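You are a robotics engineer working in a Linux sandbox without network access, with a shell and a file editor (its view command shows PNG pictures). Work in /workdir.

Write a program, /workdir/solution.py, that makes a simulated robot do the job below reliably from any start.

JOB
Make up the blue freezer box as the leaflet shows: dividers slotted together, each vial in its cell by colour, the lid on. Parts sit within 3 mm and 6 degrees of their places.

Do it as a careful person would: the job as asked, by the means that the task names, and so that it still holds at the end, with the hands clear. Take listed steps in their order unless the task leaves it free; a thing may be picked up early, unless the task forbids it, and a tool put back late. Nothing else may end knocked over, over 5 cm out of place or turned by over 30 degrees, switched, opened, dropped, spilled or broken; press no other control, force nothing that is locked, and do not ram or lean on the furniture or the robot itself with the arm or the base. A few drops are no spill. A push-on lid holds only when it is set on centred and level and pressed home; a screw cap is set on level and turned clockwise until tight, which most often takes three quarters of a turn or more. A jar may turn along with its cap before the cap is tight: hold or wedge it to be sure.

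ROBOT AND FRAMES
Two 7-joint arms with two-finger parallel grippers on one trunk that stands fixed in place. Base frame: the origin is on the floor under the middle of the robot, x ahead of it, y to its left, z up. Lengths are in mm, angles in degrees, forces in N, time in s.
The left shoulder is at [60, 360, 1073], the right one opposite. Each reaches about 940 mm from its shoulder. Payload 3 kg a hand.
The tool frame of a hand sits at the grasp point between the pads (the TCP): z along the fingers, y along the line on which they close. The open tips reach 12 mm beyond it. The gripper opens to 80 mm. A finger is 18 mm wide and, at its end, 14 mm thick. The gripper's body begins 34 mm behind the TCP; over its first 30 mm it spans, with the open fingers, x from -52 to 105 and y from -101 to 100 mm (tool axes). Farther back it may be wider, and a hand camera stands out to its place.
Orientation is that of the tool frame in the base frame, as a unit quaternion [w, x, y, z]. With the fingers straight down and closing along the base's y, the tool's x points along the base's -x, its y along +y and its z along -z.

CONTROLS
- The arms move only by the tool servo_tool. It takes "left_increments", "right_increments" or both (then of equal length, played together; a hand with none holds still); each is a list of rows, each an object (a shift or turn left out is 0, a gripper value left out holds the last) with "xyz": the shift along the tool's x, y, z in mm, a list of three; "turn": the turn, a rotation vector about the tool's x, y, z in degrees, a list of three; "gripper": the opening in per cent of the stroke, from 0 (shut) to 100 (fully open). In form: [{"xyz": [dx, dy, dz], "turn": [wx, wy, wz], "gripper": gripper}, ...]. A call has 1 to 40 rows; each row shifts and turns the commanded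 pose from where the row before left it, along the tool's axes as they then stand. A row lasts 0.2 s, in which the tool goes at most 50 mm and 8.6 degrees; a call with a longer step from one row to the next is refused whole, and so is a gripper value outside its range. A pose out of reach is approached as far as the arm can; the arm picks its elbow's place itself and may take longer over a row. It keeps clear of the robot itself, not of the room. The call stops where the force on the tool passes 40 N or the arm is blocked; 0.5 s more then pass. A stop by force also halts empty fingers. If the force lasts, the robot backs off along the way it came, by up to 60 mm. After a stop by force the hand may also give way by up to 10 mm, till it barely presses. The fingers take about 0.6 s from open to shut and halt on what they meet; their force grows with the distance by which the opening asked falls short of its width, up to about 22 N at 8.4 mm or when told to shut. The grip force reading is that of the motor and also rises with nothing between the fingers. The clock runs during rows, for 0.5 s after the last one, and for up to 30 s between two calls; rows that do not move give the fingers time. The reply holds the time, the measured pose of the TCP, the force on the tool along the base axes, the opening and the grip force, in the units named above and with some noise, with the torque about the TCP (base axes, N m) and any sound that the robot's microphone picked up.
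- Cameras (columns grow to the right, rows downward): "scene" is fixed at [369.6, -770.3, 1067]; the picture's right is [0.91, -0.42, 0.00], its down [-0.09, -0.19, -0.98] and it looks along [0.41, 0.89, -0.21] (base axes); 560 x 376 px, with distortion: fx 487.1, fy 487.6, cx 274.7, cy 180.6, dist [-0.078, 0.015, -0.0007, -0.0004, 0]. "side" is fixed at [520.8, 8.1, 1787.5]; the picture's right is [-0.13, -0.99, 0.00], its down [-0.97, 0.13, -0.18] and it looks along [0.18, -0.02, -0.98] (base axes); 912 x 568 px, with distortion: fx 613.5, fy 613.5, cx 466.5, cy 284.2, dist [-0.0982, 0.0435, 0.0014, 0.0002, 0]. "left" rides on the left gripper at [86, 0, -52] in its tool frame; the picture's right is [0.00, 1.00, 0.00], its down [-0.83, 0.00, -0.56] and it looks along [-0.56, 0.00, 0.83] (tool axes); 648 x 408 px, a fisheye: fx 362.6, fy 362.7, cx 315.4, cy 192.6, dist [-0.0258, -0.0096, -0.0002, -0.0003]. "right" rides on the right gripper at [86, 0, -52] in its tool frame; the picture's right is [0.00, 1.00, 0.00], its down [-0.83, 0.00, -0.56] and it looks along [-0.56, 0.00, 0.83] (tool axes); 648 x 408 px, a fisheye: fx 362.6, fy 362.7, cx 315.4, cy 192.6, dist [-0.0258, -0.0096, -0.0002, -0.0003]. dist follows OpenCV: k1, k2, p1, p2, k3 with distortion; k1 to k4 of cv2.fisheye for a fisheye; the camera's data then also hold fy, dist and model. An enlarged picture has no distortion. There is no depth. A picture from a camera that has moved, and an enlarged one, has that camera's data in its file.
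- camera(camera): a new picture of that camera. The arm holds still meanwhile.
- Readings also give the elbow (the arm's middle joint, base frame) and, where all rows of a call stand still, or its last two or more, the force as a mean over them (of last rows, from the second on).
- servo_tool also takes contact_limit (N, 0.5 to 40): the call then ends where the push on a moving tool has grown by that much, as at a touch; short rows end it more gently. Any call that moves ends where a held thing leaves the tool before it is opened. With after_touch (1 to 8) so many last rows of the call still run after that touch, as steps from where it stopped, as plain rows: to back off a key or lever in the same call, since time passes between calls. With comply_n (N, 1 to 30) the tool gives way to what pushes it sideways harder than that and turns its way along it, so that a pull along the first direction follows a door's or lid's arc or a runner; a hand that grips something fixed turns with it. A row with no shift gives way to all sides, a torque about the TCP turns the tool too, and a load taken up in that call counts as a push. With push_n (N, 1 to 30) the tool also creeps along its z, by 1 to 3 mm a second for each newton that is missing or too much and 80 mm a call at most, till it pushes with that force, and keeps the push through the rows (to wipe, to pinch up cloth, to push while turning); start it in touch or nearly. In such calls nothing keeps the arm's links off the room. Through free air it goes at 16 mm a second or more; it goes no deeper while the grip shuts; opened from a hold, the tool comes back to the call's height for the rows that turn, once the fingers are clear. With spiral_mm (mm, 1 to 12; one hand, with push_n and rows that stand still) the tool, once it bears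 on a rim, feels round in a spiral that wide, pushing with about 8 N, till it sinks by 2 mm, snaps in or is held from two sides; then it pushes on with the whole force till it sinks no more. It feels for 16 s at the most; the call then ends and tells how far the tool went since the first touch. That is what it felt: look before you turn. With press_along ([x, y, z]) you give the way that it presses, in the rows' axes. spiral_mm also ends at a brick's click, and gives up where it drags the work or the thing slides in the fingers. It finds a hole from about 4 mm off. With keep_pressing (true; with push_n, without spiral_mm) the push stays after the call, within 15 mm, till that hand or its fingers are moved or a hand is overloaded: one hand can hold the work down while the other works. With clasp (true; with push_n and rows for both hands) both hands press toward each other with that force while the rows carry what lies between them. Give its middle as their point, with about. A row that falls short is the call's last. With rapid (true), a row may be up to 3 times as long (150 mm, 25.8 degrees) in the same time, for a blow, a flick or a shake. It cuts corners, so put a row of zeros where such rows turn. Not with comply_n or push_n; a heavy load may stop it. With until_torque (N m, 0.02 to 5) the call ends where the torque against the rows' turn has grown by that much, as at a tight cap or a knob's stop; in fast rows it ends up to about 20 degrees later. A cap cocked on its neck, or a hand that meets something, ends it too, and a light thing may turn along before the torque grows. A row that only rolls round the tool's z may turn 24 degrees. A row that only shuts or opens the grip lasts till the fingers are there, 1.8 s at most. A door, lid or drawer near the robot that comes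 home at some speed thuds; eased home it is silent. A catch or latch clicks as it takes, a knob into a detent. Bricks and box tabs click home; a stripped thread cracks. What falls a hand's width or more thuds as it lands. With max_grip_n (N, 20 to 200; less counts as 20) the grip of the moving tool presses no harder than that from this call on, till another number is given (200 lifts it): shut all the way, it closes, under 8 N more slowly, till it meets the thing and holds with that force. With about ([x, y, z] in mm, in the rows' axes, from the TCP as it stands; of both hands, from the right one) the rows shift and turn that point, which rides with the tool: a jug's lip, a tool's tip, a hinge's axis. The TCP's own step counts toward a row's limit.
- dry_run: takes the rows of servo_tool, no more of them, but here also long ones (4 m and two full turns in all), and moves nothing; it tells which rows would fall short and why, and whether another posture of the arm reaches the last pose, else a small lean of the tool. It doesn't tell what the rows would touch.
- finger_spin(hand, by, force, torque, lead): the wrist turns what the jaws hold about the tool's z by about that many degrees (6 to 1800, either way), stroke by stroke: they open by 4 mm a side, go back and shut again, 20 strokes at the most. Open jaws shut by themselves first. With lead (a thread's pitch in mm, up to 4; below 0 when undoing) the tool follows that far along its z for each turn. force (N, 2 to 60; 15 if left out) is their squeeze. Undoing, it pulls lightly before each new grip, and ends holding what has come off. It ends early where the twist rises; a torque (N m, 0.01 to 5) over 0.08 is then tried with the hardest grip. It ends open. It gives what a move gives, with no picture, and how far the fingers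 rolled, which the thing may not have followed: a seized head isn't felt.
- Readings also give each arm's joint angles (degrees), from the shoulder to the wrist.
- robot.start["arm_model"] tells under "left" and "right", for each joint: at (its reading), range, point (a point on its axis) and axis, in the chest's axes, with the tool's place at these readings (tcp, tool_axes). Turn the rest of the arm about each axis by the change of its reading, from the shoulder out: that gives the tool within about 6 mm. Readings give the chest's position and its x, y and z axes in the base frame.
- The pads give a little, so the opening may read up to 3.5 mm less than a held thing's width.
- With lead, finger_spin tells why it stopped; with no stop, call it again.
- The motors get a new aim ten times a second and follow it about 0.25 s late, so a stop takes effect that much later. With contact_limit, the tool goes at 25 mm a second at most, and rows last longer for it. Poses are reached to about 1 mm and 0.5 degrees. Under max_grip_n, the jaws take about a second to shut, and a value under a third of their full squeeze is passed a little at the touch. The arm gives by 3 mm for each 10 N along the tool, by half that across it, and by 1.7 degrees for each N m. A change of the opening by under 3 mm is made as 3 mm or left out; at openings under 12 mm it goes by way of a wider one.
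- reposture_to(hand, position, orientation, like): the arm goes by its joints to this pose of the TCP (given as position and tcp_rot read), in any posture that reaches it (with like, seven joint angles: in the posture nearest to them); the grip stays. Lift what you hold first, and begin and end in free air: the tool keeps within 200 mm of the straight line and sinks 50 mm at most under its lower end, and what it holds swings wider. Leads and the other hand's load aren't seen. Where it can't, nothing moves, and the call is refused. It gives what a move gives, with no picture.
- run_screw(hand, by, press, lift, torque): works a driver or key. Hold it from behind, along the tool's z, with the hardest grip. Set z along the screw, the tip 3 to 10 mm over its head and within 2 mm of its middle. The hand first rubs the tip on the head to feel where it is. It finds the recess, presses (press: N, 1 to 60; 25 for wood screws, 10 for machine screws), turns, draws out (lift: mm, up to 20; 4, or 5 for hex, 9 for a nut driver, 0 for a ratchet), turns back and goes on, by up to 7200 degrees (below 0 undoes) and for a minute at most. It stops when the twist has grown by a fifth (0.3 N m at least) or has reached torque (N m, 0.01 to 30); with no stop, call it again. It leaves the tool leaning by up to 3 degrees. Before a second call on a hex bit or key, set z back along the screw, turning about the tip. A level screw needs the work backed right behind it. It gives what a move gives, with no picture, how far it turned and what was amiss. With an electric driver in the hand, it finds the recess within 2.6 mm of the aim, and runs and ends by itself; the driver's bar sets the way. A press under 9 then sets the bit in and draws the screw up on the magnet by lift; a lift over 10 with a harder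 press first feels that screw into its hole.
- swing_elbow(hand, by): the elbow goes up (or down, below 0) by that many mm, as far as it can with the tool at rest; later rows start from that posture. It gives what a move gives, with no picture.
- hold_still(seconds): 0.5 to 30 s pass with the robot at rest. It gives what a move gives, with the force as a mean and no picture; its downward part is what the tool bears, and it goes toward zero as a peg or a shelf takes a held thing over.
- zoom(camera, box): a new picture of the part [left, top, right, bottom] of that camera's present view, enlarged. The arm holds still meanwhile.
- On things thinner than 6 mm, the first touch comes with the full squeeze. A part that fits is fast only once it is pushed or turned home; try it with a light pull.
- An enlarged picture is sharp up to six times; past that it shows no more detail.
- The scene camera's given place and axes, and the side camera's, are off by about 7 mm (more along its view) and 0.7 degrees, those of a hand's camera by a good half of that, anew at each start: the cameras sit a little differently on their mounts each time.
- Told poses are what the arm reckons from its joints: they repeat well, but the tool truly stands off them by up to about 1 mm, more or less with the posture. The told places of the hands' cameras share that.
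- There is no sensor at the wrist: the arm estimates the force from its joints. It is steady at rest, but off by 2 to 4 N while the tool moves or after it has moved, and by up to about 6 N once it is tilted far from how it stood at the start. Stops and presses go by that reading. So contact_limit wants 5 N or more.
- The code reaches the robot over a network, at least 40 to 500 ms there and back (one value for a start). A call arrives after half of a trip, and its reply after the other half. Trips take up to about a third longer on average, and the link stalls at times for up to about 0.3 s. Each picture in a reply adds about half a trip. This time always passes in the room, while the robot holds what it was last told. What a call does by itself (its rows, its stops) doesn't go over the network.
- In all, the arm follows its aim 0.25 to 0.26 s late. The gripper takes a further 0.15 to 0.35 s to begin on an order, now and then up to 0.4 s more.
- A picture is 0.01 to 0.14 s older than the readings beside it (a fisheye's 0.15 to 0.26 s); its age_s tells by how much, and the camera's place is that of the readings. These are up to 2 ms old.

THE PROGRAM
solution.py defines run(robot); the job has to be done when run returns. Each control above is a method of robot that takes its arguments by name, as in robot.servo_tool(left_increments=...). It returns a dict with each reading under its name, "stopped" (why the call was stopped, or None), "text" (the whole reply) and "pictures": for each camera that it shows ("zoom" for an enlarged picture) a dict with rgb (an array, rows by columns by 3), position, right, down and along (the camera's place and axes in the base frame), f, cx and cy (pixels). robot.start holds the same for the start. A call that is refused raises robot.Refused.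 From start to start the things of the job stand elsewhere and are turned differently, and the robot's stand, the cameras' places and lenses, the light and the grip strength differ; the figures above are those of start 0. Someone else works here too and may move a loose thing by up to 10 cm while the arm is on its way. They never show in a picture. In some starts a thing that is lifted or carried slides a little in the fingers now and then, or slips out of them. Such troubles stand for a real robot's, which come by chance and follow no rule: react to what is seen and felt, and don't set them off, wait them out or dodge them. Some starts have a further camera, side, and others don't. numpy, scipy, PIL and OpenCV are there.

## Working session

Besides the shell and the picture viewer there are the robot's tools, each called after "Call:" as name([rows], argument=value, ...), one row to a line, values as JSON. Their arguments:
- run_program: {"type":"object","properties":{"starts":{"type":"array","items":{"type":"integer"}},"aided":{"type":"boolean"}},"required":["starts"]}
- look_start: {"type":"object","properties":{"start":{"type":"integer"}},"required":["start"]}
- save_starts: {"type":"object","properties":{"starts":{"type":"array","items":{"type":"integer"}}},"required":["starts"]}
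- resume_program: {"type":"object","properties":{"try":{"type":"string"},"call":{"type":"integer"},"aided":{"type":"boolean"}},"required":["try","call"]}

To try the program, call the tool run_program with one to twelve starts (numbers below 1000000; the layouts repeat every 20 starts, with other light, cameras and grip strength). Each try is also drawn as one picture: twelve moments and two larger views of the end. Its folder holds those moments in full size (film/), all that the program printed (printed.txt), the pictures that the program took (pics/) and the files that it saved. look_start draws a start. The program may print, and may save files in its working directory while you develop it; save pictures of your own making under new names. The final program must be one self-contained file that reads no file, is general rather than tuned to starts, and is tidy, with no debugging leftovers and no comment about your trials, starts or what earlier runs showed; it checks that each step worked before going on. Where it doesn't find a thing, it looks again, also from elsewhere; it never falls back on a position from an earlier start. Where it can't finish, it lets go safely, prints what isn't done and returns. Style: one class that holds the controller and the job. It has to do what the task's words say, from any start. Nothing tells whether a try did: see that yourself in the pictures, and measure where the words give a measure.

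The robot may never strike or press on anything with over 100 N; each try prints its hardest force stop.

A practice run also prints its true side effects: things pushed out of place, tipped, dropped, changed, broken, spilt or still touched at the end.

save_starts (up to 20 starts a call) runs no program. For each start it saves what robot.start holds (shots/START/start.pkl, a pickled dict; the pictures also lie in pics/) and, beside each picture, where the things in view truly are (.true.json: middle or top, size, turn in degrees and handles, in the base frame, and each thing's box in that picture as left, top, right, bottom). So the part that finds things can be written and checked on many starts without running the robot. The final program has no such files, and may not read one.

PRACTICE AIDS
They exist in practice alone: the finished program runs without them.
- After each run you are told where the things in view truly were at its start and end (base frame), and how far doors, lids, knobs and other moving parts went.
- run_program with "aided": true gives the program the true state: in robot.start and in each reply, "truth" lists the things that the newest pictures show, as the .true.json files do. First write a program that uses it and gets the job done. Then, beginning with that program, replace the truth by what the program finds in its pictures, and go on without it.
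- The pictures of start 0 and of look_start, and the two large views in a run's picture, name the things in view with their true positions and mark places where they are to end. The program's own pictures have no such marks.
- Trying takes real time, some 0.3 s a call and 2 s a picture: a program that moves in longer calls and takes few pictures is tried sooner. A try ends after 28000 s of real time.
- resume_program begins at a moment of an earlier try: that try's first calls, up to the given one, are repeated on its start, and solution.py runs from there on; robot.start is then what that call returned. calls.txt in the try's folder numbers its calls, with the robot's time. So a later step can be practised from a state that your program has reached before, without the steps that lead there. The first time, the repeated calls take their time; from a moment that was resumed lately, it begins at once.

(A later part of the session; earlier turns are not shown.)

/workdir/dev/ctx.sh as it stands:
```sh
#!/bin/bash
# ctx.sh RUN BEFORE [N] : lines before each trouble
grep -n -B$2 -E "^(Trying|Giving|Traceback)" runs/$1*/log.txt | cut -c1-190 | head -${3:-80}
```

Call:
run_program(starts=[40,41,42,44,45,46,47,49,50,51,54,58], aided=true)

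```text
start 40: the program ran to its end; ended at 918 s after 822 calls; force stops 0; side effects: cb long0 is still touched; picture: runs/016_start40/film.png
truly, at the start (base frame, mm): long divider middle [762.0, 241.0, 770.0], turned -94.0 degrees; long divider middle [800.0, 239.0, 770.0], turned -94.0 degrees; short divider middle [683.0, 292.0, 770.0], turned -94.0 degrees; short divider middle [677.0, 202.0, 770.0], turned -94.0 degrees; short divider middle [723.0, 289.0, 770.0], turned -94.0 degrees; short divider middle [717.0, 199.0, 770.0], turned -94.0 degrees; red vial middle [687.0, -163.0, 781.0], turned -88.0 degrees; yellow vial middle [689.0, -203.0, 781.0], turned -88.0 degrees; purple vial middle [690.0, -243.0, 781.0], turned -88.0 degrees; green vial middle [648.0, -262.0, 771.0], turned 117.0 degrees; purple vial middle [726.0, -182.0, 781.0], turned -88.0 degrees; red vial middle [727.0, -222.0, 781.0], turned -88.0 degrees; yellow vial middle [729.0, -262.0, 781.0], turned -88.0 degrees; box lid middle [807.0, -219.0, 783.0], turned -88.0 degrees; divider board middle [730.0, 243.0, 751.0], turned -94.0 degrees; vial board middle [755.0, -221.0, 755.0], turned -88.0 degrees
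truly, at the end (base frame, mm): long divider middle [777.0, 1.0, 821.0], turned -89.0 degrees; long divider middle [800.0, 239.0, 770.0], turned -94.0 degrees; short divider middle [683.0, 292.0, 770.0], turned -94.0 degrees; short divider middle [677.0, 202.0, 770.0], turned -94.0 degrees; short divider middle [723.0, 289.0, 770.0], turned -94.0 degrees; short divider middle [717.0, 199.0, 770.0], turned -94.0 degrees; red vial middle [687.0, -163.0, 781.0], turned -88.0 degrees; yellow vial middle [689.0, -203.0, 781.0], turned -88.0 degrees; purple vial middle [690.0, -243.0, 781.0], turned -88.0 degrees; green vial middle [648.0, -262.0, 771.0], turned 117.0 degrees; purple vial middle [726.0, -182.0, 781.0], turned -88.0 degrees; red vial middle [727.0, -222.0, 781.0], turned -88.0 degrees; yellow vial middle [729.0, -262.0, 781.0], turned -88.0 degrees; box lid middle [807.0, -219.0, 783.0], turned -88.0 degrees; freezer box middle [768.0, 1.0, 775.0], turned -90.0 degrees; chill block middle [768.0, 0.0, 754.0], turned -90.0 degrees
ng divider sticks above its seat.
Trying again: the long divider sticks above its seat.
Giving up: the long divider would not go in.
Giving up: no place to put the long divider down.
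Not in place: long divider, long divider, short divider, short divider, short divider, short divider, red vial, purple vial, green vial, yellow vial, yellow vial, purple vial, red vial, lid.
real 1607 cpu 72 sim 917.5

start 41: the program ran to its end; ended at 981 s after 602 calls; force stops 0; side effects: none; picture: runs/016_start41/film.png
truly, at the start (base frame, mm): long divider middle [616.0, 288.0, 770.0], turned -85.0 degrees; long divider middle [654.0, 291.0, 770.0], turned -85.0 degrees; short divider middle [530.0, 325.0, 770.0], turned -85.0 degrees; short divider middle [538.0, 236.0, 770.0], turned -85.0 degrees; short divider middle [570.0, 329.0, 770.0], turned -85.0 degrees; short divider middle [578.0, 239.0, 770.0], turned -85.0 degrees; red vial middle [546.0, -88.0, 781.0], turned -95.0 degrees; yellow vial middle [543.0, -128.0, 781.0], turned -95.0 degrees; purple vial middle [539.0, -167.0, 781.0], turned -95.0 degrees; green vial middle [535.0, -207.0, 781.0], turned -95.0 degrees; purple vial middle [582.0, -111.0, 781.0], turned -95.0 degrees; red vial middle [579.0, -151.0, 781.0], turned -95.0 degrees; yellow vial middle [494.0, -188.0, 771.0], turned 150.0 degrees; box lid middle [658.0, -158.0, 783.0], turned -95.0 degrees; vial board middle [607.0, -154.0, 755.0], turned -95.0 degrees; divider board middle [584.0, 285.0, 751.0], turned -85.0 degrees
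truly, at the end (base frame, mm): long divider middle [630.0, 51.0, 782.0], turned -90.0 degrees; long divider middle [607.0, 51.0, 782.0], turned -90.0 degrees; short divider middle [619.0, 17.0, 782.0], turned 0.0 degrees; short divider middle [619.0, 39.0, 782.0], turned 180.0 degrees; short divider middle [619.0, 84.0, 782.0], turned 0.0 degrees; short divider middle [618.0, 62.0, 782.0], turned 0.0 degrees; red vial middle [641.0, 73.0, 793.0], turned -74.0 degrees; yellow vial middle [620.0, 95.0, 793.0], turned -82.0 degrees; purple vial middle [597.0, 73.0, 793.0], turned -85.0 degrees; green vial middle [618.0, 51.0, 793.0], turned -41.0 degrees; purple vial middle [640.0, 29.0, 793.0], turned -108.0 degrees; red vial middle [596.0, 28.0, 793.0], turned -49.0 degrees; yellow vial middle [620.0, 7.0, 793.0], turned 162.0 degrees; box lid middle [619.0, 51.0, 811.0], turned -90.0 degrees; divider board middle [584.0, 285.0, 751.0], turned -85.0 degrees; vial board middle [607.0, -154.0, 755.0], turned -95.0 degrees
INJECT long divider
Trying again: the long divider slipped from the fingers.
Trying again: the short divider slipped from the fingers.
Trying again: the fingers did not get hold of the short divider.
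The freezer box is made up.
real 1476 cpu 93 sim 981.2

start 42: the program ran to its end; ended at 1076 s after 629 calls; force stops 0; side effects: none; picture: runs/016_start42/film.png
truly, at the start (base frame, mm): long divider middle [701.0, 332.0, 770.0], turned -66.0 degrees; long divider middle [736.0, 347.0, 770.0], turned -66.0 degrees; short divider middle [608.0, 340.0, 770.0], turned -66.0 degrees; short divider middle [645.0, 258.0, 770.0], turned -66.0 degrees; short divider middle [645.0, 356.0, 770.0], turned -66.0 degrees; short divider middle [681.0, 274.0, 770.0], turned -66.0 degrees; red vial middle [632.0, -70.0, 781.0], turned -90.0 degrees; yellow vial middle [632.0, -110.0, 781.0], turned -90.0 degrees; purple vial middle [632.0, -150.0, 781.0], turned -90.0 degrees; green vial middle [597.0, -259.0, 748.0], turned -3.0 degrees; purple vial middle [670.0, -90.0, 781.0], turned -90.0 degrees; red vial middle [670.0, -130.0, 781.0], turned -90.0 degrees; yellow vial middle [670.0, -170.0, 781.0], turned -90.0 degrees; box lid middle [763.0, -147.0, 783.0], turned -21.0 degrees; divider board middle [672.0, 319.0, 751.0], turned -66.0 degrees; freezer box middle [718.0, 100.0, 775.0], turned -90.0 degrees
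truly, at the end (base frame, mm): long divider middle [708.0, 100.0, 782.0], turned -90.0 degrees; long divider middle [730.0, 100.0, 782.0], turned -90.0 degrees; short divider middle [719.0, 111.0, 782.0], turned 0.0 degrees; short divider middle [719.0, 133.0, 782.0], turned 0.0 degrees; short divider middle [719.0, 66.0, 782.0], turned 0.0 degrees; short divider middle [719.0, 88.0, 782.0], turned 0.0 degrees; red vial middle [741.0, 122.0, 793.0], turned -65.0 degrees; yellow vial middle [718.0, 145.0, 793.0], turned -73.0 degrees; purple vial middle [697.0, 123.0, 793.0], turned -58.0 degrees; green vial middle [719.0, 100.0, 793.0], turned 12.0 degrees; purple vial middle [741.0, 77.0, 793.0], turned -22.0 degrees; red vial middle [696.0, 78.0, 793.0], turned -110.0 degrees; yellow vial middle [719.0, 55.0, 793.0], turned -121.0 degrees; box lid middle [719.0, 99.0, 811.0], turned 90.0 degrees; divider board middle [672.0, 319.0, 751.0], turned -66.0 degrees
INJECT long divider
Trying again: the long divider slipped from the fingers.
INJECT short divider
Trying again: the short divider slipped from the fingers.
The freezer box is made up.
real 1523 cpu 113 sim 1076.1

start 44: the program ran to its end; ended at 1296 s after 870 calls; force stops 0; side effects: none; picture: runs/016_start44/film.png
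truly, at the start (base frame, mm): long divider middle [680.0, 352.0, 770.0], turned -76.0 degrees; long divider middle [717.0, 362.0, 770.0], turned -76.0 degrees; short divider middle [590.0, 376.0, 770.0], turned -76.0 degrees; short divider middle [612.0, 289.0, 770.0], turned -76.0 degrees; short divider middle [629.0, 386.0, 770.0], turned -76.0 degrees; short divider middle [651.0, 298.0, 770.0], turned -76.0 degrees; red vial middle [607.0, -28.0, 771.0], turned 126.0 degrees; yellow vial middle [582.0, -110.0, 781.0], turned -90.0 degrees; purple vial middle [582.0, -150.0, 781.0], turned -90.0 degrees; green vial middle [517.0, -186.0, 748.0], turned 89.0 degrees; purple vial middle [620.0, -90.0, 781.0], turned -90.0 degrees; red vial middle [620.0, -130.0, 781.0], turned -90.0 degrees; yellow vial middle [620.0, -170.0, 781.0], turned -90.0 degrees; box lid middle [685.0, -114.0, 783.0], turned -90.0 degrees; vial board middle [648.0, -130.0, 755.0], turned -90.0 degrees; divider board middle [649.0, 345.0, 751.0], turned -76.0 degrees
truly, at the end (base frame, mm): long divider middle [657.0, 100.0, 782.0], turned 90.0 degrees; long divider middle [679.0, 100.0, 782.0], turned -90.0 degrees; short divider middle [668.0, 112.0, 782.0], turned 0.0 degrees; short divider middle [669.0, 134.0, 782.0], turned 0.0 degrees; short divider middle [669.0, 67.0, 782.0], turned 0.0 degrees; short divider middle [668.0, 89.0, 782.0], turned 0.0 degrees; red vial middle [692.0, 123.0, 793.0], turned 152.0 degrees; yellow vial middle [670.0, 145.0, 793.0], turned -91.0 degrees; purple vial middle [691.0, 78.0, 793.0], turned -95.0 degrees; green vial middle [669.0, 100.0, 793.0], turned -34.0 degrees; purple vial middle [646.0, 122.0, 793.0], turned -59.0 degrees;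 red vial middle [647.0, 77.0, 793.0], turned -17.0 degrees; yellow vial middle [669.0, 55.0, 793.0], turned -93.0 degrees; box lid middle [669.0, 101.0, 811.0], turned -90.0 degrees; divider board middle [649.0, 345.0, 751.0], turned -76.0 degrees
ider
Trying again: the short divider slipped from the fingers.
INJECT short divider
Trying again: the short divider slipped from the fingers.
INJECT short divider
Trying again: the short divider slipped from the fingers.
Trying again: the short divider sticks above its seat.
INJECT vial
Trying again: the yellow vial slipped from the fingers.
The freezer box is made up.
real 2033 cpu 178 sim 1295.8

start 45: the program ran to its end; ended at 230 s after 138 calls; force stops 0; side effects: none; picture: runs/016_start45/film.png
truly, at the start (base frame, mm): long divider middle [681.0, 345.0, 770.0], turned -82.0 degrees; long divider middle [718.0, 350.0, 770.0], turned -82.0 degrees; short divider middle [593.0, 378.0, 770.0], turned -82.0 degrees; short divider middle [605.0, 289.0, 770.0], turned -82.0 degrees; short divider middle [633.0, 383.0, 770.0], turned -82.0 degrees; short divider middle [645.0, 294.0, 770.0], turned -82.0 degrees; red vial middle [596.0, -8.0, 748.0], turned 3.0 degrees; yellow vial middle [581.0, -108.0, 781.0], turned -87.0 degrees; purple vial middle [584.0, -148.0, 781.0], turned -87.0 degrees; green vial middle [586.0, -187.0, 781.0], turned -87.0 degrees; purple vial middle [618.0, -85.0, 781.0], turned -87.0 degrees; red vial middle [620.0, -125.0, 781.0], turned -87.0 degrees; yellow vial middle [538.0, -216.0, 771.0], turned 107.0 degrees; box lid middle [700.0, -121.0, 783.0], turned -87.0 degrees; divider board middle [649.0, 340.0, 751.0], turned -82.0 degrees; vial board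 middle [648.0, -124.0, 755.0], turned -87.0 degrees
truly, at the end (base frame, mm): long divider middle [764.0, 270.0, 747.0], turned -89.0 degrees; long divider middle [680.0, 101.0, 782.0], turned -90.0 degrees; short divider middle [593.0, 378.0, 770.0], turned -82.0 degrees; short divider middle [605.0, 289.0, 770.0], turned -82.0 degrees; short divider middle [633.0, 383.0, 770.0], turned -82.0 degrees; short divider middle [645.0, 294.0, 770.0], turned -82.0 degrees; red vial middle [596.0, -8.0, 748.0], turned 3.0 degrees; yellow vial middle [581.0, -108.0, 781.0], turned -87.0 degrees; purple vial middle [584.0, -148.0, 781.0], turned -87.0 degrees; green vial middle [586.0, -187.0, 781.0], turned -87.0 degrees; purple vial middle [618.0, -85.0, 781.0], turned -87.0 degrees; red vial middle [620.0, -125.0, 781.0], turned -87.0 degrees; yellow vial middle [538.0, -216.0, 771.0], turned 107.0 degrees; box lid middle [700.0, -121.0, 783.0], turned -87.0 degrees; divider board middle [649.0, 340.0, 751.0], turned -82.0 degrees
INJECT long divider
Trying again: the long divider slipped from the fingers.
Giving up: no way to bring a long divider to its seat.
Not in place: long divider, short divider, short divider, short divider, short divider, red vial, purple vial, green vial, yellow vial, yellow vial, purple vial, red vial, lid.
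real 365 cpu 36 sim 230.3

start 46: the program ran to its end; ended at 672 s after 474 calls; force stops 0; side effects: none; picture: runs/016_start46/film.png
truly, at the start (base frame, mm): long divider middle [661.0, 241.0, 770.0], turned -82.0 degrees; long divider middle [699.0, 246.0, 770.0], turned -82.0 degrees; short divider middle [573.0, 274.0, 770.0], turned -82.0 degrees; short divider middle [586.0, 185.0, 770.0], turned -82.0 degrees; short divider middle [613.0, 279.0, 770.0], turned -82.0 degrees; short divider middle [626.0, 190.0, 770.0], turned -82.0 degrees; red vial middle [643.0, -119.0, 753.0], turned 31.0 degrees; yellow vial middle [598.0, -208.0, 781.0], turned -93.0 degrees; purple vial middle [596.0, -248.0, 781.0], turned -93.0 degrees; green vial middle [594.0, -288.0, 781.0], turned -93.0 degrees; purple vial middle [637.0, -190.0, 781.0], turned -93.0 degrees; red vial middle [635.0, -230.0, 781.0], turned -93.0 degrees; yellow vial middle [524.0, -251.0, 748.0], turned 90.0 degrees; box lid middle [715.0, -234.0, 783.0], turned -93.0 degrees; divider board middle [629.0, 236.0, 751.0], turned -82.0 degrees; vial board middle [663.0, -232.0, 755.0], turned -93.0 degrees
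truly, at the end (base frame, mm): long divider middle [680.0, 0.0, 782.0], turned -90.0 degrees; long divider middle [658.0, 0.0, 782.0], turned -90.0 degrees; short divider middle [669.0, -34.0, 782.0], turned 0.0 degrees; short divider middle [669.0, -11.0, 782.0], turned -180.0 degrees; short divider middle [669.0, 34.0, 782.0], turned 0.0 degrees; short divider middle [669.0, 11.0, 782.0], turned 0.0 degrees; red vial middle [641.0, -120.0, 753.0], turned 35.0 degrees; yellow vial middle [598.0, -208.0, 781.0], turned -93.0 degrees; purple vial middle [596.0, -248.0, 781.0], turned -93.0 degrees; green vial middle [668.0, -102.0, 748.0], turned 45.0 degrees; purple vial middle [690.0, -23.0, 793.0], turned -73.0 degrees; red vial middle [691.0, 22.0, 793.0], turned -95.0 degrees; yellow vial middle [524.0, -251.0, 748.0], turned 90.0 degrees; box lid middle [715.0, -234.0, 783.0], turned -93.0 degrees; divider board middle [629.0, 236.0, 751.0], turned -82.0 degrees; vial board middle [663.0, -232.0, 755.0], turned -93.0 degrees
slipped from the fingers.
INJECT short divider
Trying again: the short divider slipped from the fingers.
INJECT vial
Trying again: the purple vial slipped from the fingers.
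INJECT vial
Trying again: the green vial slipped from the fingers.
Giving up: no way to bring a green vial to its seat.
Not in place: green vial, yellow vial, yellow vial, purple vial, red vial, lid.
real 1078 cpu 134 sim 671.5

start 47: the program ran to its end; ended at 811 s after 506 calls; force stops 0; side effects: none; picture: runs/016_start47/film.png
truly, at the start (base frame, mm): long divider middle [774.0, 189.0, 770.0], turned -80.0 degrees; long divider middle [812.0, 195.0, 770.0], turned -80.0 degrees; short divider middle [686.0, 219.0, 770.0], turned -80.0 degrees; short divider middle [701.0, 131.0, 770.0], turned -80.0 degrees; short divider middle [725.0, 226.0, 770.0], turned -80.0 degrees; short divider middle [740.0, 137.0, 770.0], turned -80.0 degrees; red vial middle [690.0, -213.0, 781.0], turned -98.0 degrees; yellow vial middle [685.0, -253.0, 781.0], turned -98.0 degrees; purple vial middle [679.0, -292.0, 781.0], turned -98.0 degrees; green vial middle [674.0, -332.0, 781.0], turned -98.0 degrees; purple vial middle [725.0, -238.0, 781.0], turned -98.0 degrees; red vial middle [720.0, -278.0, 781.0], turned -98.0 degrees; yellow vial middle [714.0, -317.0, 781.0], turned -98.0 degrees; box lid middle [799.0, -288.0, 783.0], turned -98.0 degrees; divider board middle [743.0, 183.0, 751.0], turned -80.0 degrees; freezer box middle [768.0, -50.0, 775.0], turned -90.0 degrees
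truly, at the end (base frame, mm): long divider middle [780.0, -49.0, 782.0], turned -90.0 degrees; long divider middle [757.0, -49.0, 782.0], turned -90.0 degrees; short divider middle [769.0, -60.0, 782.0], turned 0.0 degrees; short divider middle [769.0, -38.0, 782.0], turned 0.0 degrees; short divider middle [769.0, -83.0, 782.0], turned 0.0 degrees; short divider middle [769.0, -16.0, 782.0], turned 0.0 degrees; red vial middle [791.0, -27.0, 793.0], turned -11.0 degrees; yellow vial middle [685.0, -253.0, 781.0], turned -98.0 degrees; purple vial middle [679.0, -292.0, 781.0], turned -98.0 degrees; green vial middle [900.0, -183.0, 748.0], turned 168.0 degrees; purple vial middle [792.0, -71.0, 793.0], turned -122.0 degrees; red vial middle [720.0, -278.0, 781.0], turned -98.0 degrees; yellow vial middle [714.0, -317.0, 781.0], turned -98.0 degrees; box lid middle [799.0, -288.0, 783.0], turned -98.0 degrees
INJECT short divider
Trying again: the short divider slipped from the fingers.
INJECT vial
Trying again: the green vial slipped from the fingers.
Giving up: no green vial is to be seen.
Not in place: green vial, yellow vial, yellow vial, purple vial, red vial, lid.
real 1219 cpu 73 sim 811.0

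start 49: the program ran to its end; ended at 614 s after 395 calls; force stops 0; side effects: none; picture: runs/016_start49/film.png
truly, at the start (base frame, mm): long divider middle [721.0, 188.0, 770.0], turned -77.0 degrees; long divider middle [758.0, 197.0, 770.0], turned -77.0 degrees; short divider middle [631.0, 212.0, 770.0], turned -77.0 degrees; short divider middle [652.0, 125.0, 770.0], turned -77.0 degrees; short divider middle [670.0, 222.0, 770.0], turned -77.0 degrees; short divider middle [691.0, 134.0, 770.0], turned -77.0 degrees; red vial middle [632.0, -220.0, 781.0], turned -90.0 degrees; yellow vial middle [632.0, -260.0, 781.0], turned -90.0 degrees; purple vial middle [632.0, -300.0, 781.0], turned -90.0 degrees; green vial middle [567.0, -323.0, 748.0], turned -14.0 degrees; purple vial middle [630.0, -184.0, 771.0], turned -137.0 degrees; red vial middle [670.0, -280.0, 781.0], turned -90.0 degrees; yellow vial middle [670.0, -320.0, 781.0], turned -90.0 degrees; box lid middle [750.0, -255.0, 783.0], turned -76.0 degrees; vial board middle [698.0, -280.0, 755.0], turned -90.0 degrees; divider board middle [690.0, 180.0, 751.0], turned -77.0 degrees
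truly, at the end (base frame, mm): long divider middle [729.0, -51.0, 782.0], turned -90.0 degrees; long divider middle [707.0, -51.0, 782.0], turned -90.0 degrees; short divider middle [718.0, -84.0, 782.0], turned 1.0 degrees; short divider middle [718.0, -61.0, 782.0], turned 180.0 degrees; short divider middle [718.0, -17.0, 782.0], turned 0.0 degrees; short divider middle [718.0, -39.0, 782.0], turned 0.0 degrees; red vial middle [739.0, -27.0, 793.0], turned -109.0 degrees; yellow vial middle [632.0, -260.0, 781.0], turned -90.0 degrees; purple vial middle [632.0, -300.0, 781.0], turned -90.0 degrees; green vial middle [567.0, -323.0, 748.0], turned -14.0 degrees; purple vial middle [739.0, -72.0, 793.0], turned -120.0 degrees; red vial middle [670.0, -280.0, 781.0], turned -90.0 degrees; yellow vial middle [670.0, -320.0, 781.0], turned -90.0 degrees; box lid middle [750.0, -255.0, 783.0], turned -76.0 degrees; vial board middle [698.0, -280.0, 755.0], turned -90.0 degrees
INJECT short divider
Trying again: the short divider slipped from the fingers.
Trying again: the fingers did not get hold of the short divider.
Giving up: no way to bring a green vial to its seat.
Not in place: green vial, yellow vial, yellow vial, purple vial, red vial, lid.
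real 983 cpu 127 sim 613.5

start 50: the program ran to its end; ended at 983 s after 677 calls; force stops 0; side effects: none; picture: runs/016_start50/film.png
truly, at the start (base frame, mm): long divider middle [824.0, 404.0, 770.0], turned -84.0 degrees; long divider middle [861.0, 407.0, 770.0], turned -84.0 degrees; short divider middle [738.0, 441.0, 770.0], turned -84.0 degrees; short divider middle [746.0, 351.0, 770.0], turned -84.0 degrees; short divider middle [777.0, 444.0, 770.0], turned -84.0 degrees; short divider middle [786.0, 355.0, 770.0], turned -84.0 degrees; red vial middle [739.0, -6.0, 781.0], turned -79.0 degrees; yellow vial middle [747.0, -46.0, 781.0], turned -79.0 degrees; purple vial middle [755.0, -85.0, 781.0], turned -79.0 degrees; green vial middle [763.0, -124.0, 781.0], turned -79.0 degrees; purple vial middle [780.0, -19.0, 781.0], turned -79.0 degrees; red vial middle [788.0, -58.0, 781.0], turned -79.0 degrees; yellow vial middle [794.0, -152.0, 771.0], turned 170.0 degrees; box lid middle [867.0, -42.0, 783.0], turned -79.0 degrees; vial board middle [816.0, -53.0, 755.0], turned -79.0 degrees
truly, at the end (base frame, mm): long divider middle [830.0, 150.0, 784.0], turned -123.0 degrees; long divider middle [721.0, 99.0, 741.0], turned -90.0 degrees; short divider middle [738.0, 441.0, 770.0], turned -84.0 degrees; short divider middle [746.0, 351.0, 770.0], turned -84.0 degrees; short divider middle [778.0, 444.0, 770.0], turned -84.0 degrees; short divider middle [786.0, 355.0, 770.0], turned -84.0 degrees; red vial middle [739.0, -6.0, 781.0], turned -79.0 degrees; yellow vial middle [747.0, -46.0, 781.0], turned -79.0 degrees; purple vial middle [755.0, -85.0, 781.0], turned -79.0 degrees; green vial middle [763.0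, -124.0, 781.0], turned -79.0 degrees; purple vial middle [780.0, -19.0, 781.0], turned -79.0 degrees; red vial middle [788.0, -58.0, 781.0], turned -79.0 degrees; yellow vial middle [794.0, -152.0, 771.0], turned 170.0 degrees; box lid middle [867.0, -42.0, 783.0], turned -79.0 degrees
ivider sticks above its seat.
Trying again: the long divider sticks above its seat.
Trying again: the long divider sticks above its seat.
Giving up: the long divider would not go in.
Not in place: long divider, long divider, short divider, short divider, short divider, short divider, red vial, purple vial, green vial, yellow vial, yellow vial, purple vial, red vial, lid.
real 1657 cpu 79 sim 982.7

start 51: the program ran to its end; ended at 764 s after 682 calls; force stops 0; side effects: none; picture: runs/016_start51/film.png
truly, at the start (base frame, mm): long divider middle [773.0, 358.0, 770.0], turned -75.0 degrees; long divider middle [810.0, 367.0, 770.0], turned -75.0 degrees; short divider middle [682.0, 379.0, 770.0], turned -75.0 degrees; short divider middle [706.0, 293.0, 770.0], turned -75.0 degrees; short divider middle [721.0, 390.0, 770.0], turned -75.0 degrees; short divider middle [744.0, 303.0, 770.0], turned -75.0 degrees; red vial middle [699.0, -9.0, 748.0], turned 174.0 degrees; yellow vial middle [686.0, -109.0, 781.0], turned -98.0 degrees; purple vial middle [680.0, -149.0, 781.0], turned -98.0 degrees; green vial middle [649.0, -199.0, 781.0], turned -163.0 degrees; purple vial middle [726.0, -95.0, 781.0], turned -98.0 degrees; red vial middle [721.0, -134.0, 781.0], turned -98.0 degrees; yellow vial middle [731.0, -254.0, 748.0], turned 172.0 degrees; box lid middle [811.0, -104.0, 783.0], turned 67.0 degrees; divider board middle [742.0, 349.0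, 751.0], turned -75.0 degrees; vial board middle [748.0, -138.0, 755.0], turned -98.0 degrees
truly, at the end (base frame, mm): long divider middle [781.0, 101.0, 784.0], turned -126.0 degrees; long divider middle [669.0, 52.0, 741.0], turned -103.0 degrees; short divider middle [682.0, 379.0, 770.0], turned -75.0 degrees; short divider middle [706.0, 293.0, 770.0], turned -75.0 degrees; short divider middle [721.0, 390.0, 770.0], turned -75.0 degrees; short divider middle [744.0, 303.0, 770.0], turned -75.0 degrees; red vial middle [777.0, -25.0, 748.0], turned -14.0 degrees; yellow vial middle [686.0, -109.0, 781.0], turned -98.0 degrees; purple vial middle [680.0, -149.0, 781.0], turned -98.0 degrees; green vial middle [649.0, -199.0, 781.0], turned -163.0 degrees; purple vial middle [726.0, -95.0, 781.0], turned -98.0 degrees; red vial middle [721.0, -134.0, 781.0], turned -98.0 degrees; yellow vial middle [731.0, -254.0, 748.0], turned 172.0 degrees; box lid middle [811.0, -104.0, 783.0], turned 67.0 degrees
ivider sticks above its seat.
Trying again: the long divider sticks above its seat.
Trying again: the long divider sticks above its seat.
Giving up: the long divider would not go in.
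Not in place: long divider, long divider, short divider, short divider, short divider, short divider, red vial, purple vial, green vial, yellow vial, yellow vial, purple vial, red vial, lid.
real 1324 cpu 79 sim 764.3

start 54: the program ran to its end; ended at 559 s after 356 calls; force stops 0; side effects: none; picture: runs/016_start54/film.png
truly, at the start (base frame, mm): long divider middle [701.0, 236.0, 770.0], turned -80.0 degrees; long divider middle [739.0, 242.0, 770.0], turned -80.0 degrees; short divider middle [613.0, 265.0, 770.0], turned -80.0 degrees; short divider middle [629.0, 177.0, 770.0], turned -80.0 degrees; short divider middle [652.0, 272.0, 770.0], turned -80.0 degrees; short divider middle [668.0, 184.0, 770.0], turned -80.0 degrees; red vial middle [649.0, -128.0, 771.0], turned -141.0 degrees; yellow vial middle [630.0, -208.0, 781.0], turned -92.0 degrees; purple vial middle [629.0, -248.0, 781.0], turned -92.0 degrees; green vial middle [653.0, -345.0, 748.0], turned 174.0 degrees; purple vial middle [669.0, -189.0, 781.0], turned -92.0 degrees; red vial middle [667.0, -229.0, 781.0], turned -92.0 degrees; yellow vial middle [600.0, -305.0, 781.0], turned -45.0 degrees; box lid middle [750.0, -219.0, 783.0], turned 75.0 degrees; vial board middle [695.0, -230.0, 755.0], turned -92.0 degrees; divider board middle [670.0, 230.0, 751.0], turned -80.0 degrees
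truly, at the end (base frame, mm): long divider middle [730.0, -1.0, 782.0], turned -90.0 degrees; long divider middle [707.0, -1.0, 782.0], turned -90.0 degrees; short divider middle [718.0, -34.0, 782.0], turned 0.0 degrees; short divider middle [718.0, -12.0, 782.0], turned 0.0 degrees; short divider middle [678.0, 230.0, 770.0], turned -64.0 degrees; short divider middle [719.0, 11.0, 782.0], turned 0.0 degrees; red vial middle [649.0, -128.0, 771.0], turned -141.0 degrees; yellow vial middle [630.0, -208.0, 781.0], turned -92.0 degrees; purple vial middle [629.0, -248.0, 781.0], turned -92.0 degrees; green vial middle [653.0, -345.0, 748.0], turned 174.0 degrees; purple vial middle [669.0, -189.0, 781.0], turned -92.0 degrees; red vial middle [667.0, -229.0, 781.0], turned -92.0 degrees; yellow vial middle [600.0, -305.0, 781.0], turned -45.0 degrees; box lid middle [750.0, -219.0, 783.0], turned 75.0 degrees; divider board middle [671.0, 230.0, 751.0], turned -80.0 degrees; vial board middle [695.0, -230.0, 755.0], turned -92.0 degrees
the long divider slipped from the fingers.
INJECT short divider
Trying again: the short divider slipped from the fingers.
INJECT short divider
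Trying again: the short divider slipped from the fingers.
Giving up: no way to bring a short divider to its seat.
Not in place: short divider, red vial, purple vial, green vial, yellow vial, yellow vial, purple vial, red vial, lid.
real 842 cpu 61 sim 558.9

start 58: the program ran to its end; ended at 362 s after 230 calls; force stops 0; side effects: none; picture: runs/016_start58/film.png
truly, at the start (base frame, mm): long divider middle [832.0, 295.0, 770.0], turned -62.0 degrees; long divider middle [865.0, 313.0, 770.0], turned -62.0 degrees; short divider middle [738.0, 297.0, 770.0], turned -62.0 degrees; short divider middle [780.0, 217.0, 770.0], turned -62.0 degrees; short divider middle [774.0, 316.0, 770.0], turned -62.0 degrees; short divider middle [816.0, 236.0, 770.0], turned -62.0 degrees; red vial middle [732.0, -120.0, 781.0], turned -90.0 degrees; yellow vial middle [732.0, -160.0, 781.0], turned -90.0 degrees; purple vial middle [732.0, -200.0, 781.0], turned -90.0 degrees; green vial middle [688.0, -222.0, 771.0], turned 8.0 degrees; purple vial middle [770.0, -140.0, 781.0], turned -90.0 degrees; red vial middle [770.0, -180.0, 781.0], turned -90.0 degrees; yellow vial middle [770.0, -220.0, 781.0], turned -90.0 degrees; box lid middle [861.0, -162.0, 783.0], turned -81.0 degrees; divider board middle [804.0, 280.0, 751.0], turned -62.0 degrees; freezer box middle [818.0, 50.0, 775.0], turned -90.0 degrees
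truly, at the end (base frame, mm): long divider middle [829.0, 51.0, 782.0], turned -90.0 degrees; long divider middle [807.0, 73.0, 800.0], turned -90.0 degrees; short divider middle [738.0, 297.0, 770.0], turned -62.0 degrees; short divider middle [780.0, 217.0, 770.0], turned -62.0 degrees; short divider middle [774.0, 316.0, 770.0], turned -62.0 degrees; short divider middle [816.0, 236.0, 770.0], turned -62.0 degrees; red vial middle [732.0, -120.0, 781.0], turned -90.0 degrees; yellow vial middle [732.0, -160.0, 781.0], turned -90.0 degrees; purple vial middle [732.0, -200.0, 781.0], turned -90.0 degrees; green vial middle [688.0, -222.0, 771.0], turned 8.0 degrees; purple vial middle [770.0, -140.0, 781.0], turned -90.0 degrees; red vial middle [770.0, -180.0, 781.0], turned -90.0 degrees; yellow vial middle [770.0, -220.0, 781.0], turned -90.0 degrees; box lid middle [861.0, -162.0, 783.0], turned -81.0 degrees
 divider
Trying again: the long divider slipped from the fingers.
INJECT long divider
Trying again: the long divider slipped from the fingers.
Giving up: no way to bring a long divider to its seat.
Not in place: long divider, short divider, short divider, short divider, short divider, red vial, purple vial, green vial, yellow vial, yellow vial, purple vial, red vial, lid.
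real 601 cpu 53 sim 362.1
```

```bash
cd /workdir; grep -n -E "^(Trying|Giving|INJECT)|UNKNOWN" runs/016_start40/log.txt | head -8 | cut -c1-150; dev/ctx.sh 016_start40 75 80 | tail -62
```

```text
138:Trying again: the long divider sticks above its seat.
196:Trying again: the long divider sticks above its seat.
249:Trying again: the long divider sticks above its seat.
307:Trying again: the long divider sticks above its seat.
357:Trying again: the long divider sticks above its seat.
407:Trying again: the long divider sticks above its seat.
456:Trying again: the long divider sticks above its seat.
506:Trying again: the long divider sticks above its seat.
81-   [83] t=127.2 servo left [773.2, 0.9, 881.9] w 1.9 F [-1.9, -0.1, -0.8]  
82-   [84] t=128.3 servo left [773.3, 1.2, 859.2] w 1.9 F [-1.4, -0.3, 1.1]  
83-   [85] t=132.3 repos right [640.2, -148.8, 957.6] w 80.0 F [0.2, -1.6, 2.2]  
84-   [88] fit follow_box  box n=2 q=0.57 at [767.93   2.07 762.65] yaw -88.7 lean 0.0 d [-1.98  4.6   0.09] [ 0.02 -0.   -0.06]
85-   [88] fit look_at_box  box n=1 q=0.45 at [769.53   1.37 763.47] yaw -88.8 lean 0.0 d [0.74 1.58 0.83] [ 0.01  0.01 -0.08]
86-   [88] fit look_at_box  box n=1 q=0.83 at [767.69   1.68 762.97] yaw -88.7 lean 0.1 d [ 0.37 -0.3   0.32] [ 0.1  -0.02  0.  ]
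87-   [88] fit measure_load  long divider n=2 q=0.76 at [772.92   5.26 816.92] yaw -88.7 lean 0.9 d [-5.35 -1.77 -0.3 ] [ 0.   -0.65  0.17]
88-   [89] t=135.2 servo left [778.6, -1.8, 858.5] w 1.9 F [-1.8, -0.5, 2.0]  
89-   [92] fit follow_box  box n=2 q=0.59 at [767.81   1.93 762.73] yaw -88.7 lean 0.0 d [ 0.13 -0.14  0.08] [ 0.02 -0.   -0.02]
90-   [92] fit look_at_box  box n=1 q=0.47 at [768.36   1.26 763.15] yaw -88.8 lean 0.0 d [0.69 0.54 0.42] [ 0.01  0.01 -0.08]
91-   [92] fit look_at_box  box n=1 q=0.84 at [767.64   1.64 762.97] yaw -88.7 lean 0.1 d [ 0.27 -0.23  0.24] [ 0.1  -0.03 -0.  ]
92-   [92] fit measure_load  long divider n=2 q=0.80 at [779.32   1.36 816.63] yaw -88.8 lean 0.1 d [1.55 1.04 0.02] [-0.09  0.   -0.22]
93-   [93] t=138.8 servo left [778.5, -1.3, 844.1] w 1.9 F [-1.8, -1.0, 2.8] {'contact_limit': 12} 
94-   [96] fit follow_box  box n=2 q=0.58 at [767.84   2.01 762.6 ] yaw -88.7 lean 0.0 d [-0.08  0.03 -0.13] [ 0.01 -0.01  0.05]
95-   [96] fit look_at_box  box n=1 q=0.49 at [768.9    0.93 762.96] yaw -88.7 lean 0.0 d [1.09 1.04 0.36] [ 0.01 -0.01 -0.07]
96-   [96] fit look_at_box  box n=1 q=0.84 at [767.96   2.16 762.46] yaw -88.6 lean 0.0 d [-0.16  0.11 -0.14] [ 0.04 -0.01  0.01]
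97-   [96] fit measure_load  long divider n=2 q=0.78 at [778.48   1.35 802.01] yaw -88.8 lean 0.2 d [ 0.5  -0.66  0.09] [-0.1  -0.27  0.01]
98-   [97] t=141.9 servo left [779.1, -0.6, 841.3] w 1.9 F [-2.8, -0.9, 2.2] {'contact_limit': 10} 
99-   [98] t=142.9 servo left [779.2, -0.6, 838.6] w 1.9 F [-3.1, -1.3, 3.0] {'contact_limit': 10} 
100-   [99] t=144.0 servo left [779.3, -0.7, 836.4] w 1.9 F [-3.1, -1.2, 2.9] {'contact_limit': 10} 
101-   [100] t=145.8 servo left [780.0, -0.7, 833.1] w 1.9 F [-3.5, 0.1, 2.9] {'contact_limit': 10} stopped in row 6 (left hand): the force on the tool changed by as much as was asked; the c
102-   [102] t=148.1 servo left [778.6, -1.2, 843.6] w 1.9 F [-1.8, -0.6, -0.1]  
103-   [103] t=148.9 servo left [778.6, -0.9, 843.2] w 1.9 F [-0.5, -0.6, 0.2]  
104-   [106] fit follow_box  box n=2 q=0.58 at [767.6    1.61 762.62] yaw -88.5 lean 0.0 d [ 0.39 -0.25  0.02] [ 0.01 -0.01  0.2 ]
105-   [106] fit look_at_box  box n=1 q=0.49 at [768.17   0.63 763.38] yaw -88.5 lean 0.0 d [0.99 0.54 0.77] [ 0.01  0.01 -0.08]
106-   [106] fit look_at_box  box n=1 q=0.83 at [767.74   1.76 762.49] yaw -88.5 lean 0.0 d [-0.16  0.12 -0.12] [ 0.04 -0.01  0.01]
107-   [106] fit measure_load  long divider n=2 q=0.79 at [779.44   2.32 800.83] yaw -88.4 lean 0.4 d [-0.41  0.54 -0.19] [ 0.07 -0.03  0.01]
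108-   [107] t=152.0 servo left [777.8, -1.3, 840.4] w 1.9 F [-0.2, -0.2, 0.4] {'contact_limit': 10} 
109-   [108] t=153.0 servo left [778.0, -1.3, 838.3] w 1.9 F [-0.3, 0.0, 0.3] {'contact_limit': 10} 
110-   [109] t=154.0 servo left [778.1, -1.2, 835.7] w 1.9 F [-1.4, -0.3, 0.7] {'contact_limit': 10} 
111-   [110] t=155.9 servo left [779.0, -2.0, 830.3] w 1.9 F [-1.8, 0.1, 0.5] {'contact_limit': 10} stopped in row 7 (left hand): the force on the tool changed by as much as was asked; the c
112-   [112] t=158.4 servo left [778.2, -1.1, 844.3] w 1.9 F [-1.6, 0.1, -0.6]  
113-   [113] t=159.2 servo left [778.2, -1.1, 844.3] w 1.9 F [-0.6, -0.2, -0.1]  
114-   [116] fit follow_box  box n=2 q=0.57 at [767.61   1.71 762.54] yaw -88.6 lean 0.0 d [-0.1   0.01 -0.07] [ 0.01 -0.   -0.17]
115-   [116] fit look_at_box  box n=1 q=0.48 at [768.24   0.85 763.19] yaw -88.7 lean 0.0 d [0.88 0.6  0.65] [ 0.01  0.01 -0.07]
116-   [116] fit look_at_box  box n=1 q=0.82 at [767.72   1.84 762.43] yaw -88.6 lean 0.0 d [-0.13  0.1  -0.11] [ 0.04 -0.01  0.01]
117-   [116] fit measure_load  long divider n=2 q=0.81 at [778.55   4.29 802.05] yaw -88.4 lean 3.5 d [-0.48 -0.08  0.08] [ 0.03  3.67 -0.04]
118-   [117] t=162.2 servo left [778.6, -1.6, 845.1] w 1.9 F [0.2, 0.0, 0.6]  
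119-   [120] fit follow_box  box n=2 q=0.59 at [767.62   1.83 762.56] yaw -88.6 lean 0.0 d [-0.13  0.01  0.02] [ 0.01 -0.    0.06]
120-   [120] fit look_at_box  box n=1 q=0.47 at [768.16   1.04 763.2 ] yaw -88.6 lean 0.0 d [0.81 0.51 0.65] [ 0.01  0.01 -0.06]
121-   [120] fit look_at_box  box n=1 q=0.85 at [767.68   1.9  762.52] yaw -88.6 lean 0.0 d [-0.06  0.04 -0.04] [0.04 0.   0.  ]
122-   [120] fit measure_load  long divider n=2 q=0.82 at [779.03   1.23 802.22] yaw -88.4 lean 0.2 d [-0.06 -0.08  0.38] [-0.05  0.11  0.05]
123-   [121] t=165.5 servo left [778.3, -1.5, 840.2] w 1.9 F [-0.9, -0.5, 0.8] {'contact_limit': 13} 
124-   [122] t=166.6 servo left [778.8, 0.2, 838.0] w 1.9 F [-1.2, -0.8, 1.0] {'contact_limit': 13} 
125-   [123] t=167.6 servo left [778.2, -1.8, 835.6] w 1.9 F [-1.6, 0.7, 0.9] {'contact_limit': 13} 
126-   [124] t=169.4 servo left [779.7, -1.1, 833.7] w 1.9 F [-1.3, 0.2, 1.3] {'contact_limit': 13} stopped in row 6 (left hand): the force on the tool changed by as much as was asked; the c
127-   [126] t=171.8 servo left [778.3, -1.2, 843.1] w 1.9 F [-1.6, 0.4, -0.2]  
128-   [127] t=172.6 servo left [778.3, -1.1, 843.0] w 1.9 F [-1.6, 0.4, -0.3]  
129-   [130] fit follow_box  box n=2 q=0.59 at [768.06   1.58 762.52] yaw -88.6 lean 0.0 d [ 0.27  0.43 -0.03] [ 0.01 -0.   -0.06]
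130-   [130] fit look_at_box  box n=1 q=0.49 at [768.71   0.58 763.07] yaw -88.7 lean 0.0 d [1.02 0.62 0.55] [ 0.01  0.01 -0.07]
131-   [130] fit look_at_box  box n=1 q=0.83 at [768.12   1.67 762.46] yaw -88.6 lean 0.0 d [-0.09  0.04 -0.06] [ 0.04  0.   -0.01]
132-   [130] fit measure_load  long divider n=2 q=0.81 at [778.88   1.7  800.75] yaw -88.4 lean 0.2 d [-0.03  0.05 -0.07] [ 0.03  0.15 -0.09]
133-   [131] t=175.6 servo left [779.2, -1.0, 840.2] w 1.9 F [-1.3, 0.0, 1.2] {'contact_limit': 16} 
134-   [132] t=176.6 servo left [778.3, -1.4, 837.5] w 1.9 F [-0.9, 0.6, 1.2] {'contact_limit': 16} 
135-   [133] t=177.6 servo left [779.2, -0.8, 835.4] w 1.9 F [-1.4, 0.3, 1.6] {'contact_limit': 16} 
136-   [134] t=179.9 servo left [779.7, -1.5, 829.7] w 1.9 F [-0.7, -0.1, 2.7] {'contact_limit': 16} stopped in row 8 (left hand): the force on the tool changed by as much as was asked; the 
137-   [136] t=182.4 servo left [778.8, -0.7, 842.9] w 1.9 F [-1.0, 0.6, -0.5]  
138:Trying again: the long divider sticks above its seat.
139-   [137] t=183.4 servo left [778.7, -1.3, 880.9] w 1.9 F [-0.6, -0.8, 0.4]  
140-   [138] t=184.2 servo left [778.8, -1.3, 880.9] w 1.9 F [-0.6, -0.8, 0.5]  
141-   [139] t=185.3 servo left [778.9, -1.0, 857.6] w 1.9 F [-0.9, -0.9, 1.7]  
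142-   [142] fit follow_box  box n=2 q=0.59 at [767.65   2.24 762.55] yaw -88.5 lean 0.0 d [-0.67 -0.4   0.03] [ 0.02 -0.    0.12]
```

```bash
cd /workdir; grep -E "fit (calibrate|find_box|follow_box)" runs/016_start40/log.txt | head -18 | cut -c1-150; QUIET=1 COLS=3 python3 dev/replay.py 016_start40 88 88 'box'
```

```text
   [5] fit find_box  box n=2 q=0.63 at [769.7    2.5  764.31] yaw -89.8 lean 0.1 d [-0.65  7.78  6.2 ] [ 0.02  0.05 -0.01]
   [13] fit calibrate  box n=1 q=0.89 at [765.88  -3.42 761.4 ] yaw -90.0 lean 0.2 d [ 5.79 -3.86 -2.91] [ 0.07 -0.23 -0.2 ]
   [16] fit calibrate  box n=1 q=0.81 at [767.09  -0.87 760.11] yaw -89.9 lean 0.0 d [-2.12  1.45 -1.04] [0.01 0.02 0.21]
   [19] fit calibrate  box n=1 q=0.79 at [768.78  -0.05 763.24] yaw -90.0 lean 0.4 d [-1.43  1.27 -0.59] [-0.31 -0.21 -0.13]
   [22] fit calibrate  box n=1 q=0.89 at [767.79  -0.07 762.78] yaw -89.9 lean 0.2 d [-0.13  0.28 -0.53] [-0.13 -0.2  -0.04]
   [25] fit calibrate  box n=1 q=0.77 at [767.47   0.15 763.08] yaw -90.0 lean 0.1 d [-0.15  0.02 -0.21] [-0.11  0.    0.05]
   [28] fit calibrate  box n=1 q=0.85 at [767.35  -0.46 763.72] yaw -90.0 lean 0.4 d [0.44 0.14 0.45] [-0.42 -0.11  0.04]
   [32] fit calibrate  box n=1 q=0.90 at [765.06  -5.41 761.88] yaw -89.7 lean 0.2 d [ 5.31 -2.28 -1.48] [-0.17 -0.08  0.3 ]
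   [35] fit calibrate  box n=1 q=0.89 at [766.47  -4.4  764.1 ] yaw -89.6 lean 0.2 d [-0.82  0.99  2.24] [ 0.1  -0.18  0.11]
   [38] fit calibrate  box n=1 q=0.65 at [763.17  -7.85 762.16] yaw -89.0 lean 0.2 d [ 1.47  0.06 -0.  ] [0.11 0.15 0.37]
   [41] fit calibrate  box n=1 q=0.21 at [760.62  -3.42 765.55] yaw -89.4 lean 0.3 d [-4.03 -1.46  3.44] [ 0.11 -0.29 -0.1 ]
   [44] fit calibrate  box n=1 q=0.54 at [772.91  -4.19 765.44] yaw -88.8 lean 0.1 d [-3.   10.88  3.33] [ 0.01 -0.08  0.48]
   [47] fit calibrate  box n=1 q=0.85 at [768.7   -0.9  761.76] yaw -89.2 lean 0.9 d [-0.12 -2.68 -0.21] [ 0.05 -0.85 -0.2 ]
   [60] fit follow_box  box n=4 q=0.71 at [768.63  -2.68 762.63] yaw -90.0 lean 0.0 d [ 1.88 -0.24 -0.07] [-0.   0.  -1.1]
   [72] fit follow_box  box n=4 q=0.73 at [763.36  -0.02 762.56] yaw -88.6 lean 0.0 d [-2.66 -5.26 -0.07] [-0.    0.    1.33]
   [88] fit follow_box  box n=2 q=0.57 at [767.93   2.07 762.65] yaw -88.7 lean 0.0 d [-1.98  4.6   0.09] [ 0.02 -0.   -0.06]
   [92] fit follow_box  box n=2 q=0.59 at [767.81   1.93 762.73] yaw -88.7 lean 0.0 d [ 0.13 -0.14  0.08] [ 0.02 -0.   -0.02]
   [96] fit follow_box  box n=2 q=0.58 at [767.84   2.01 762.6 ] yaw -88.7 lean 0.0 d [-0.08  0.03 -0.13] [ 0.01 -0.01  0.05]
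```

View /tmp/m.png

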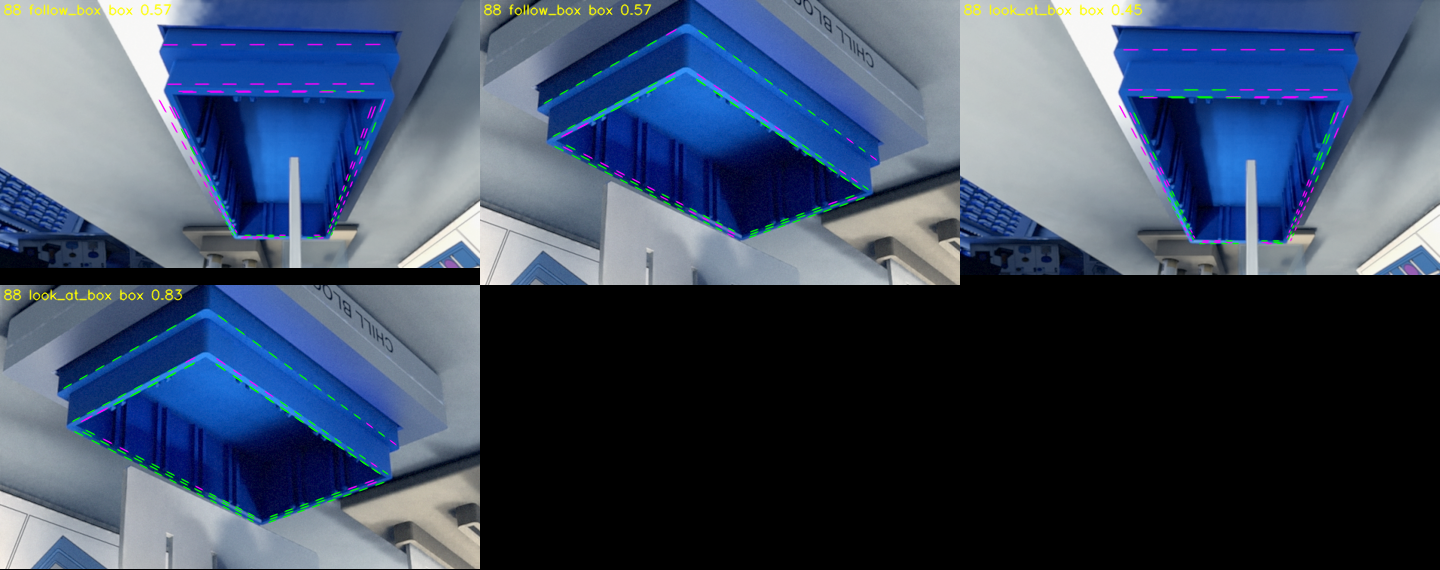

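```bash
cd /workdir; QUIET=1 COLS=3 FULL=1 python3 dev/replay.py 016_start40 32 47 'calibrate'; grep -h "fit calibrate" runs/01[456]*/log.txt | sed -E 's/.*q=([0-9.]+).*/\1/' | sort -n | awk '{a[int($1*20)]++} END{for(k=0;k<20;k++) if(a[k]) print k/20,a[k]}'
```

```text
0.2 1
0.5 2
0.65 2
0.7 7
0.75 14
0.8 36
0.85 104
0.9 133
0.95 29
```

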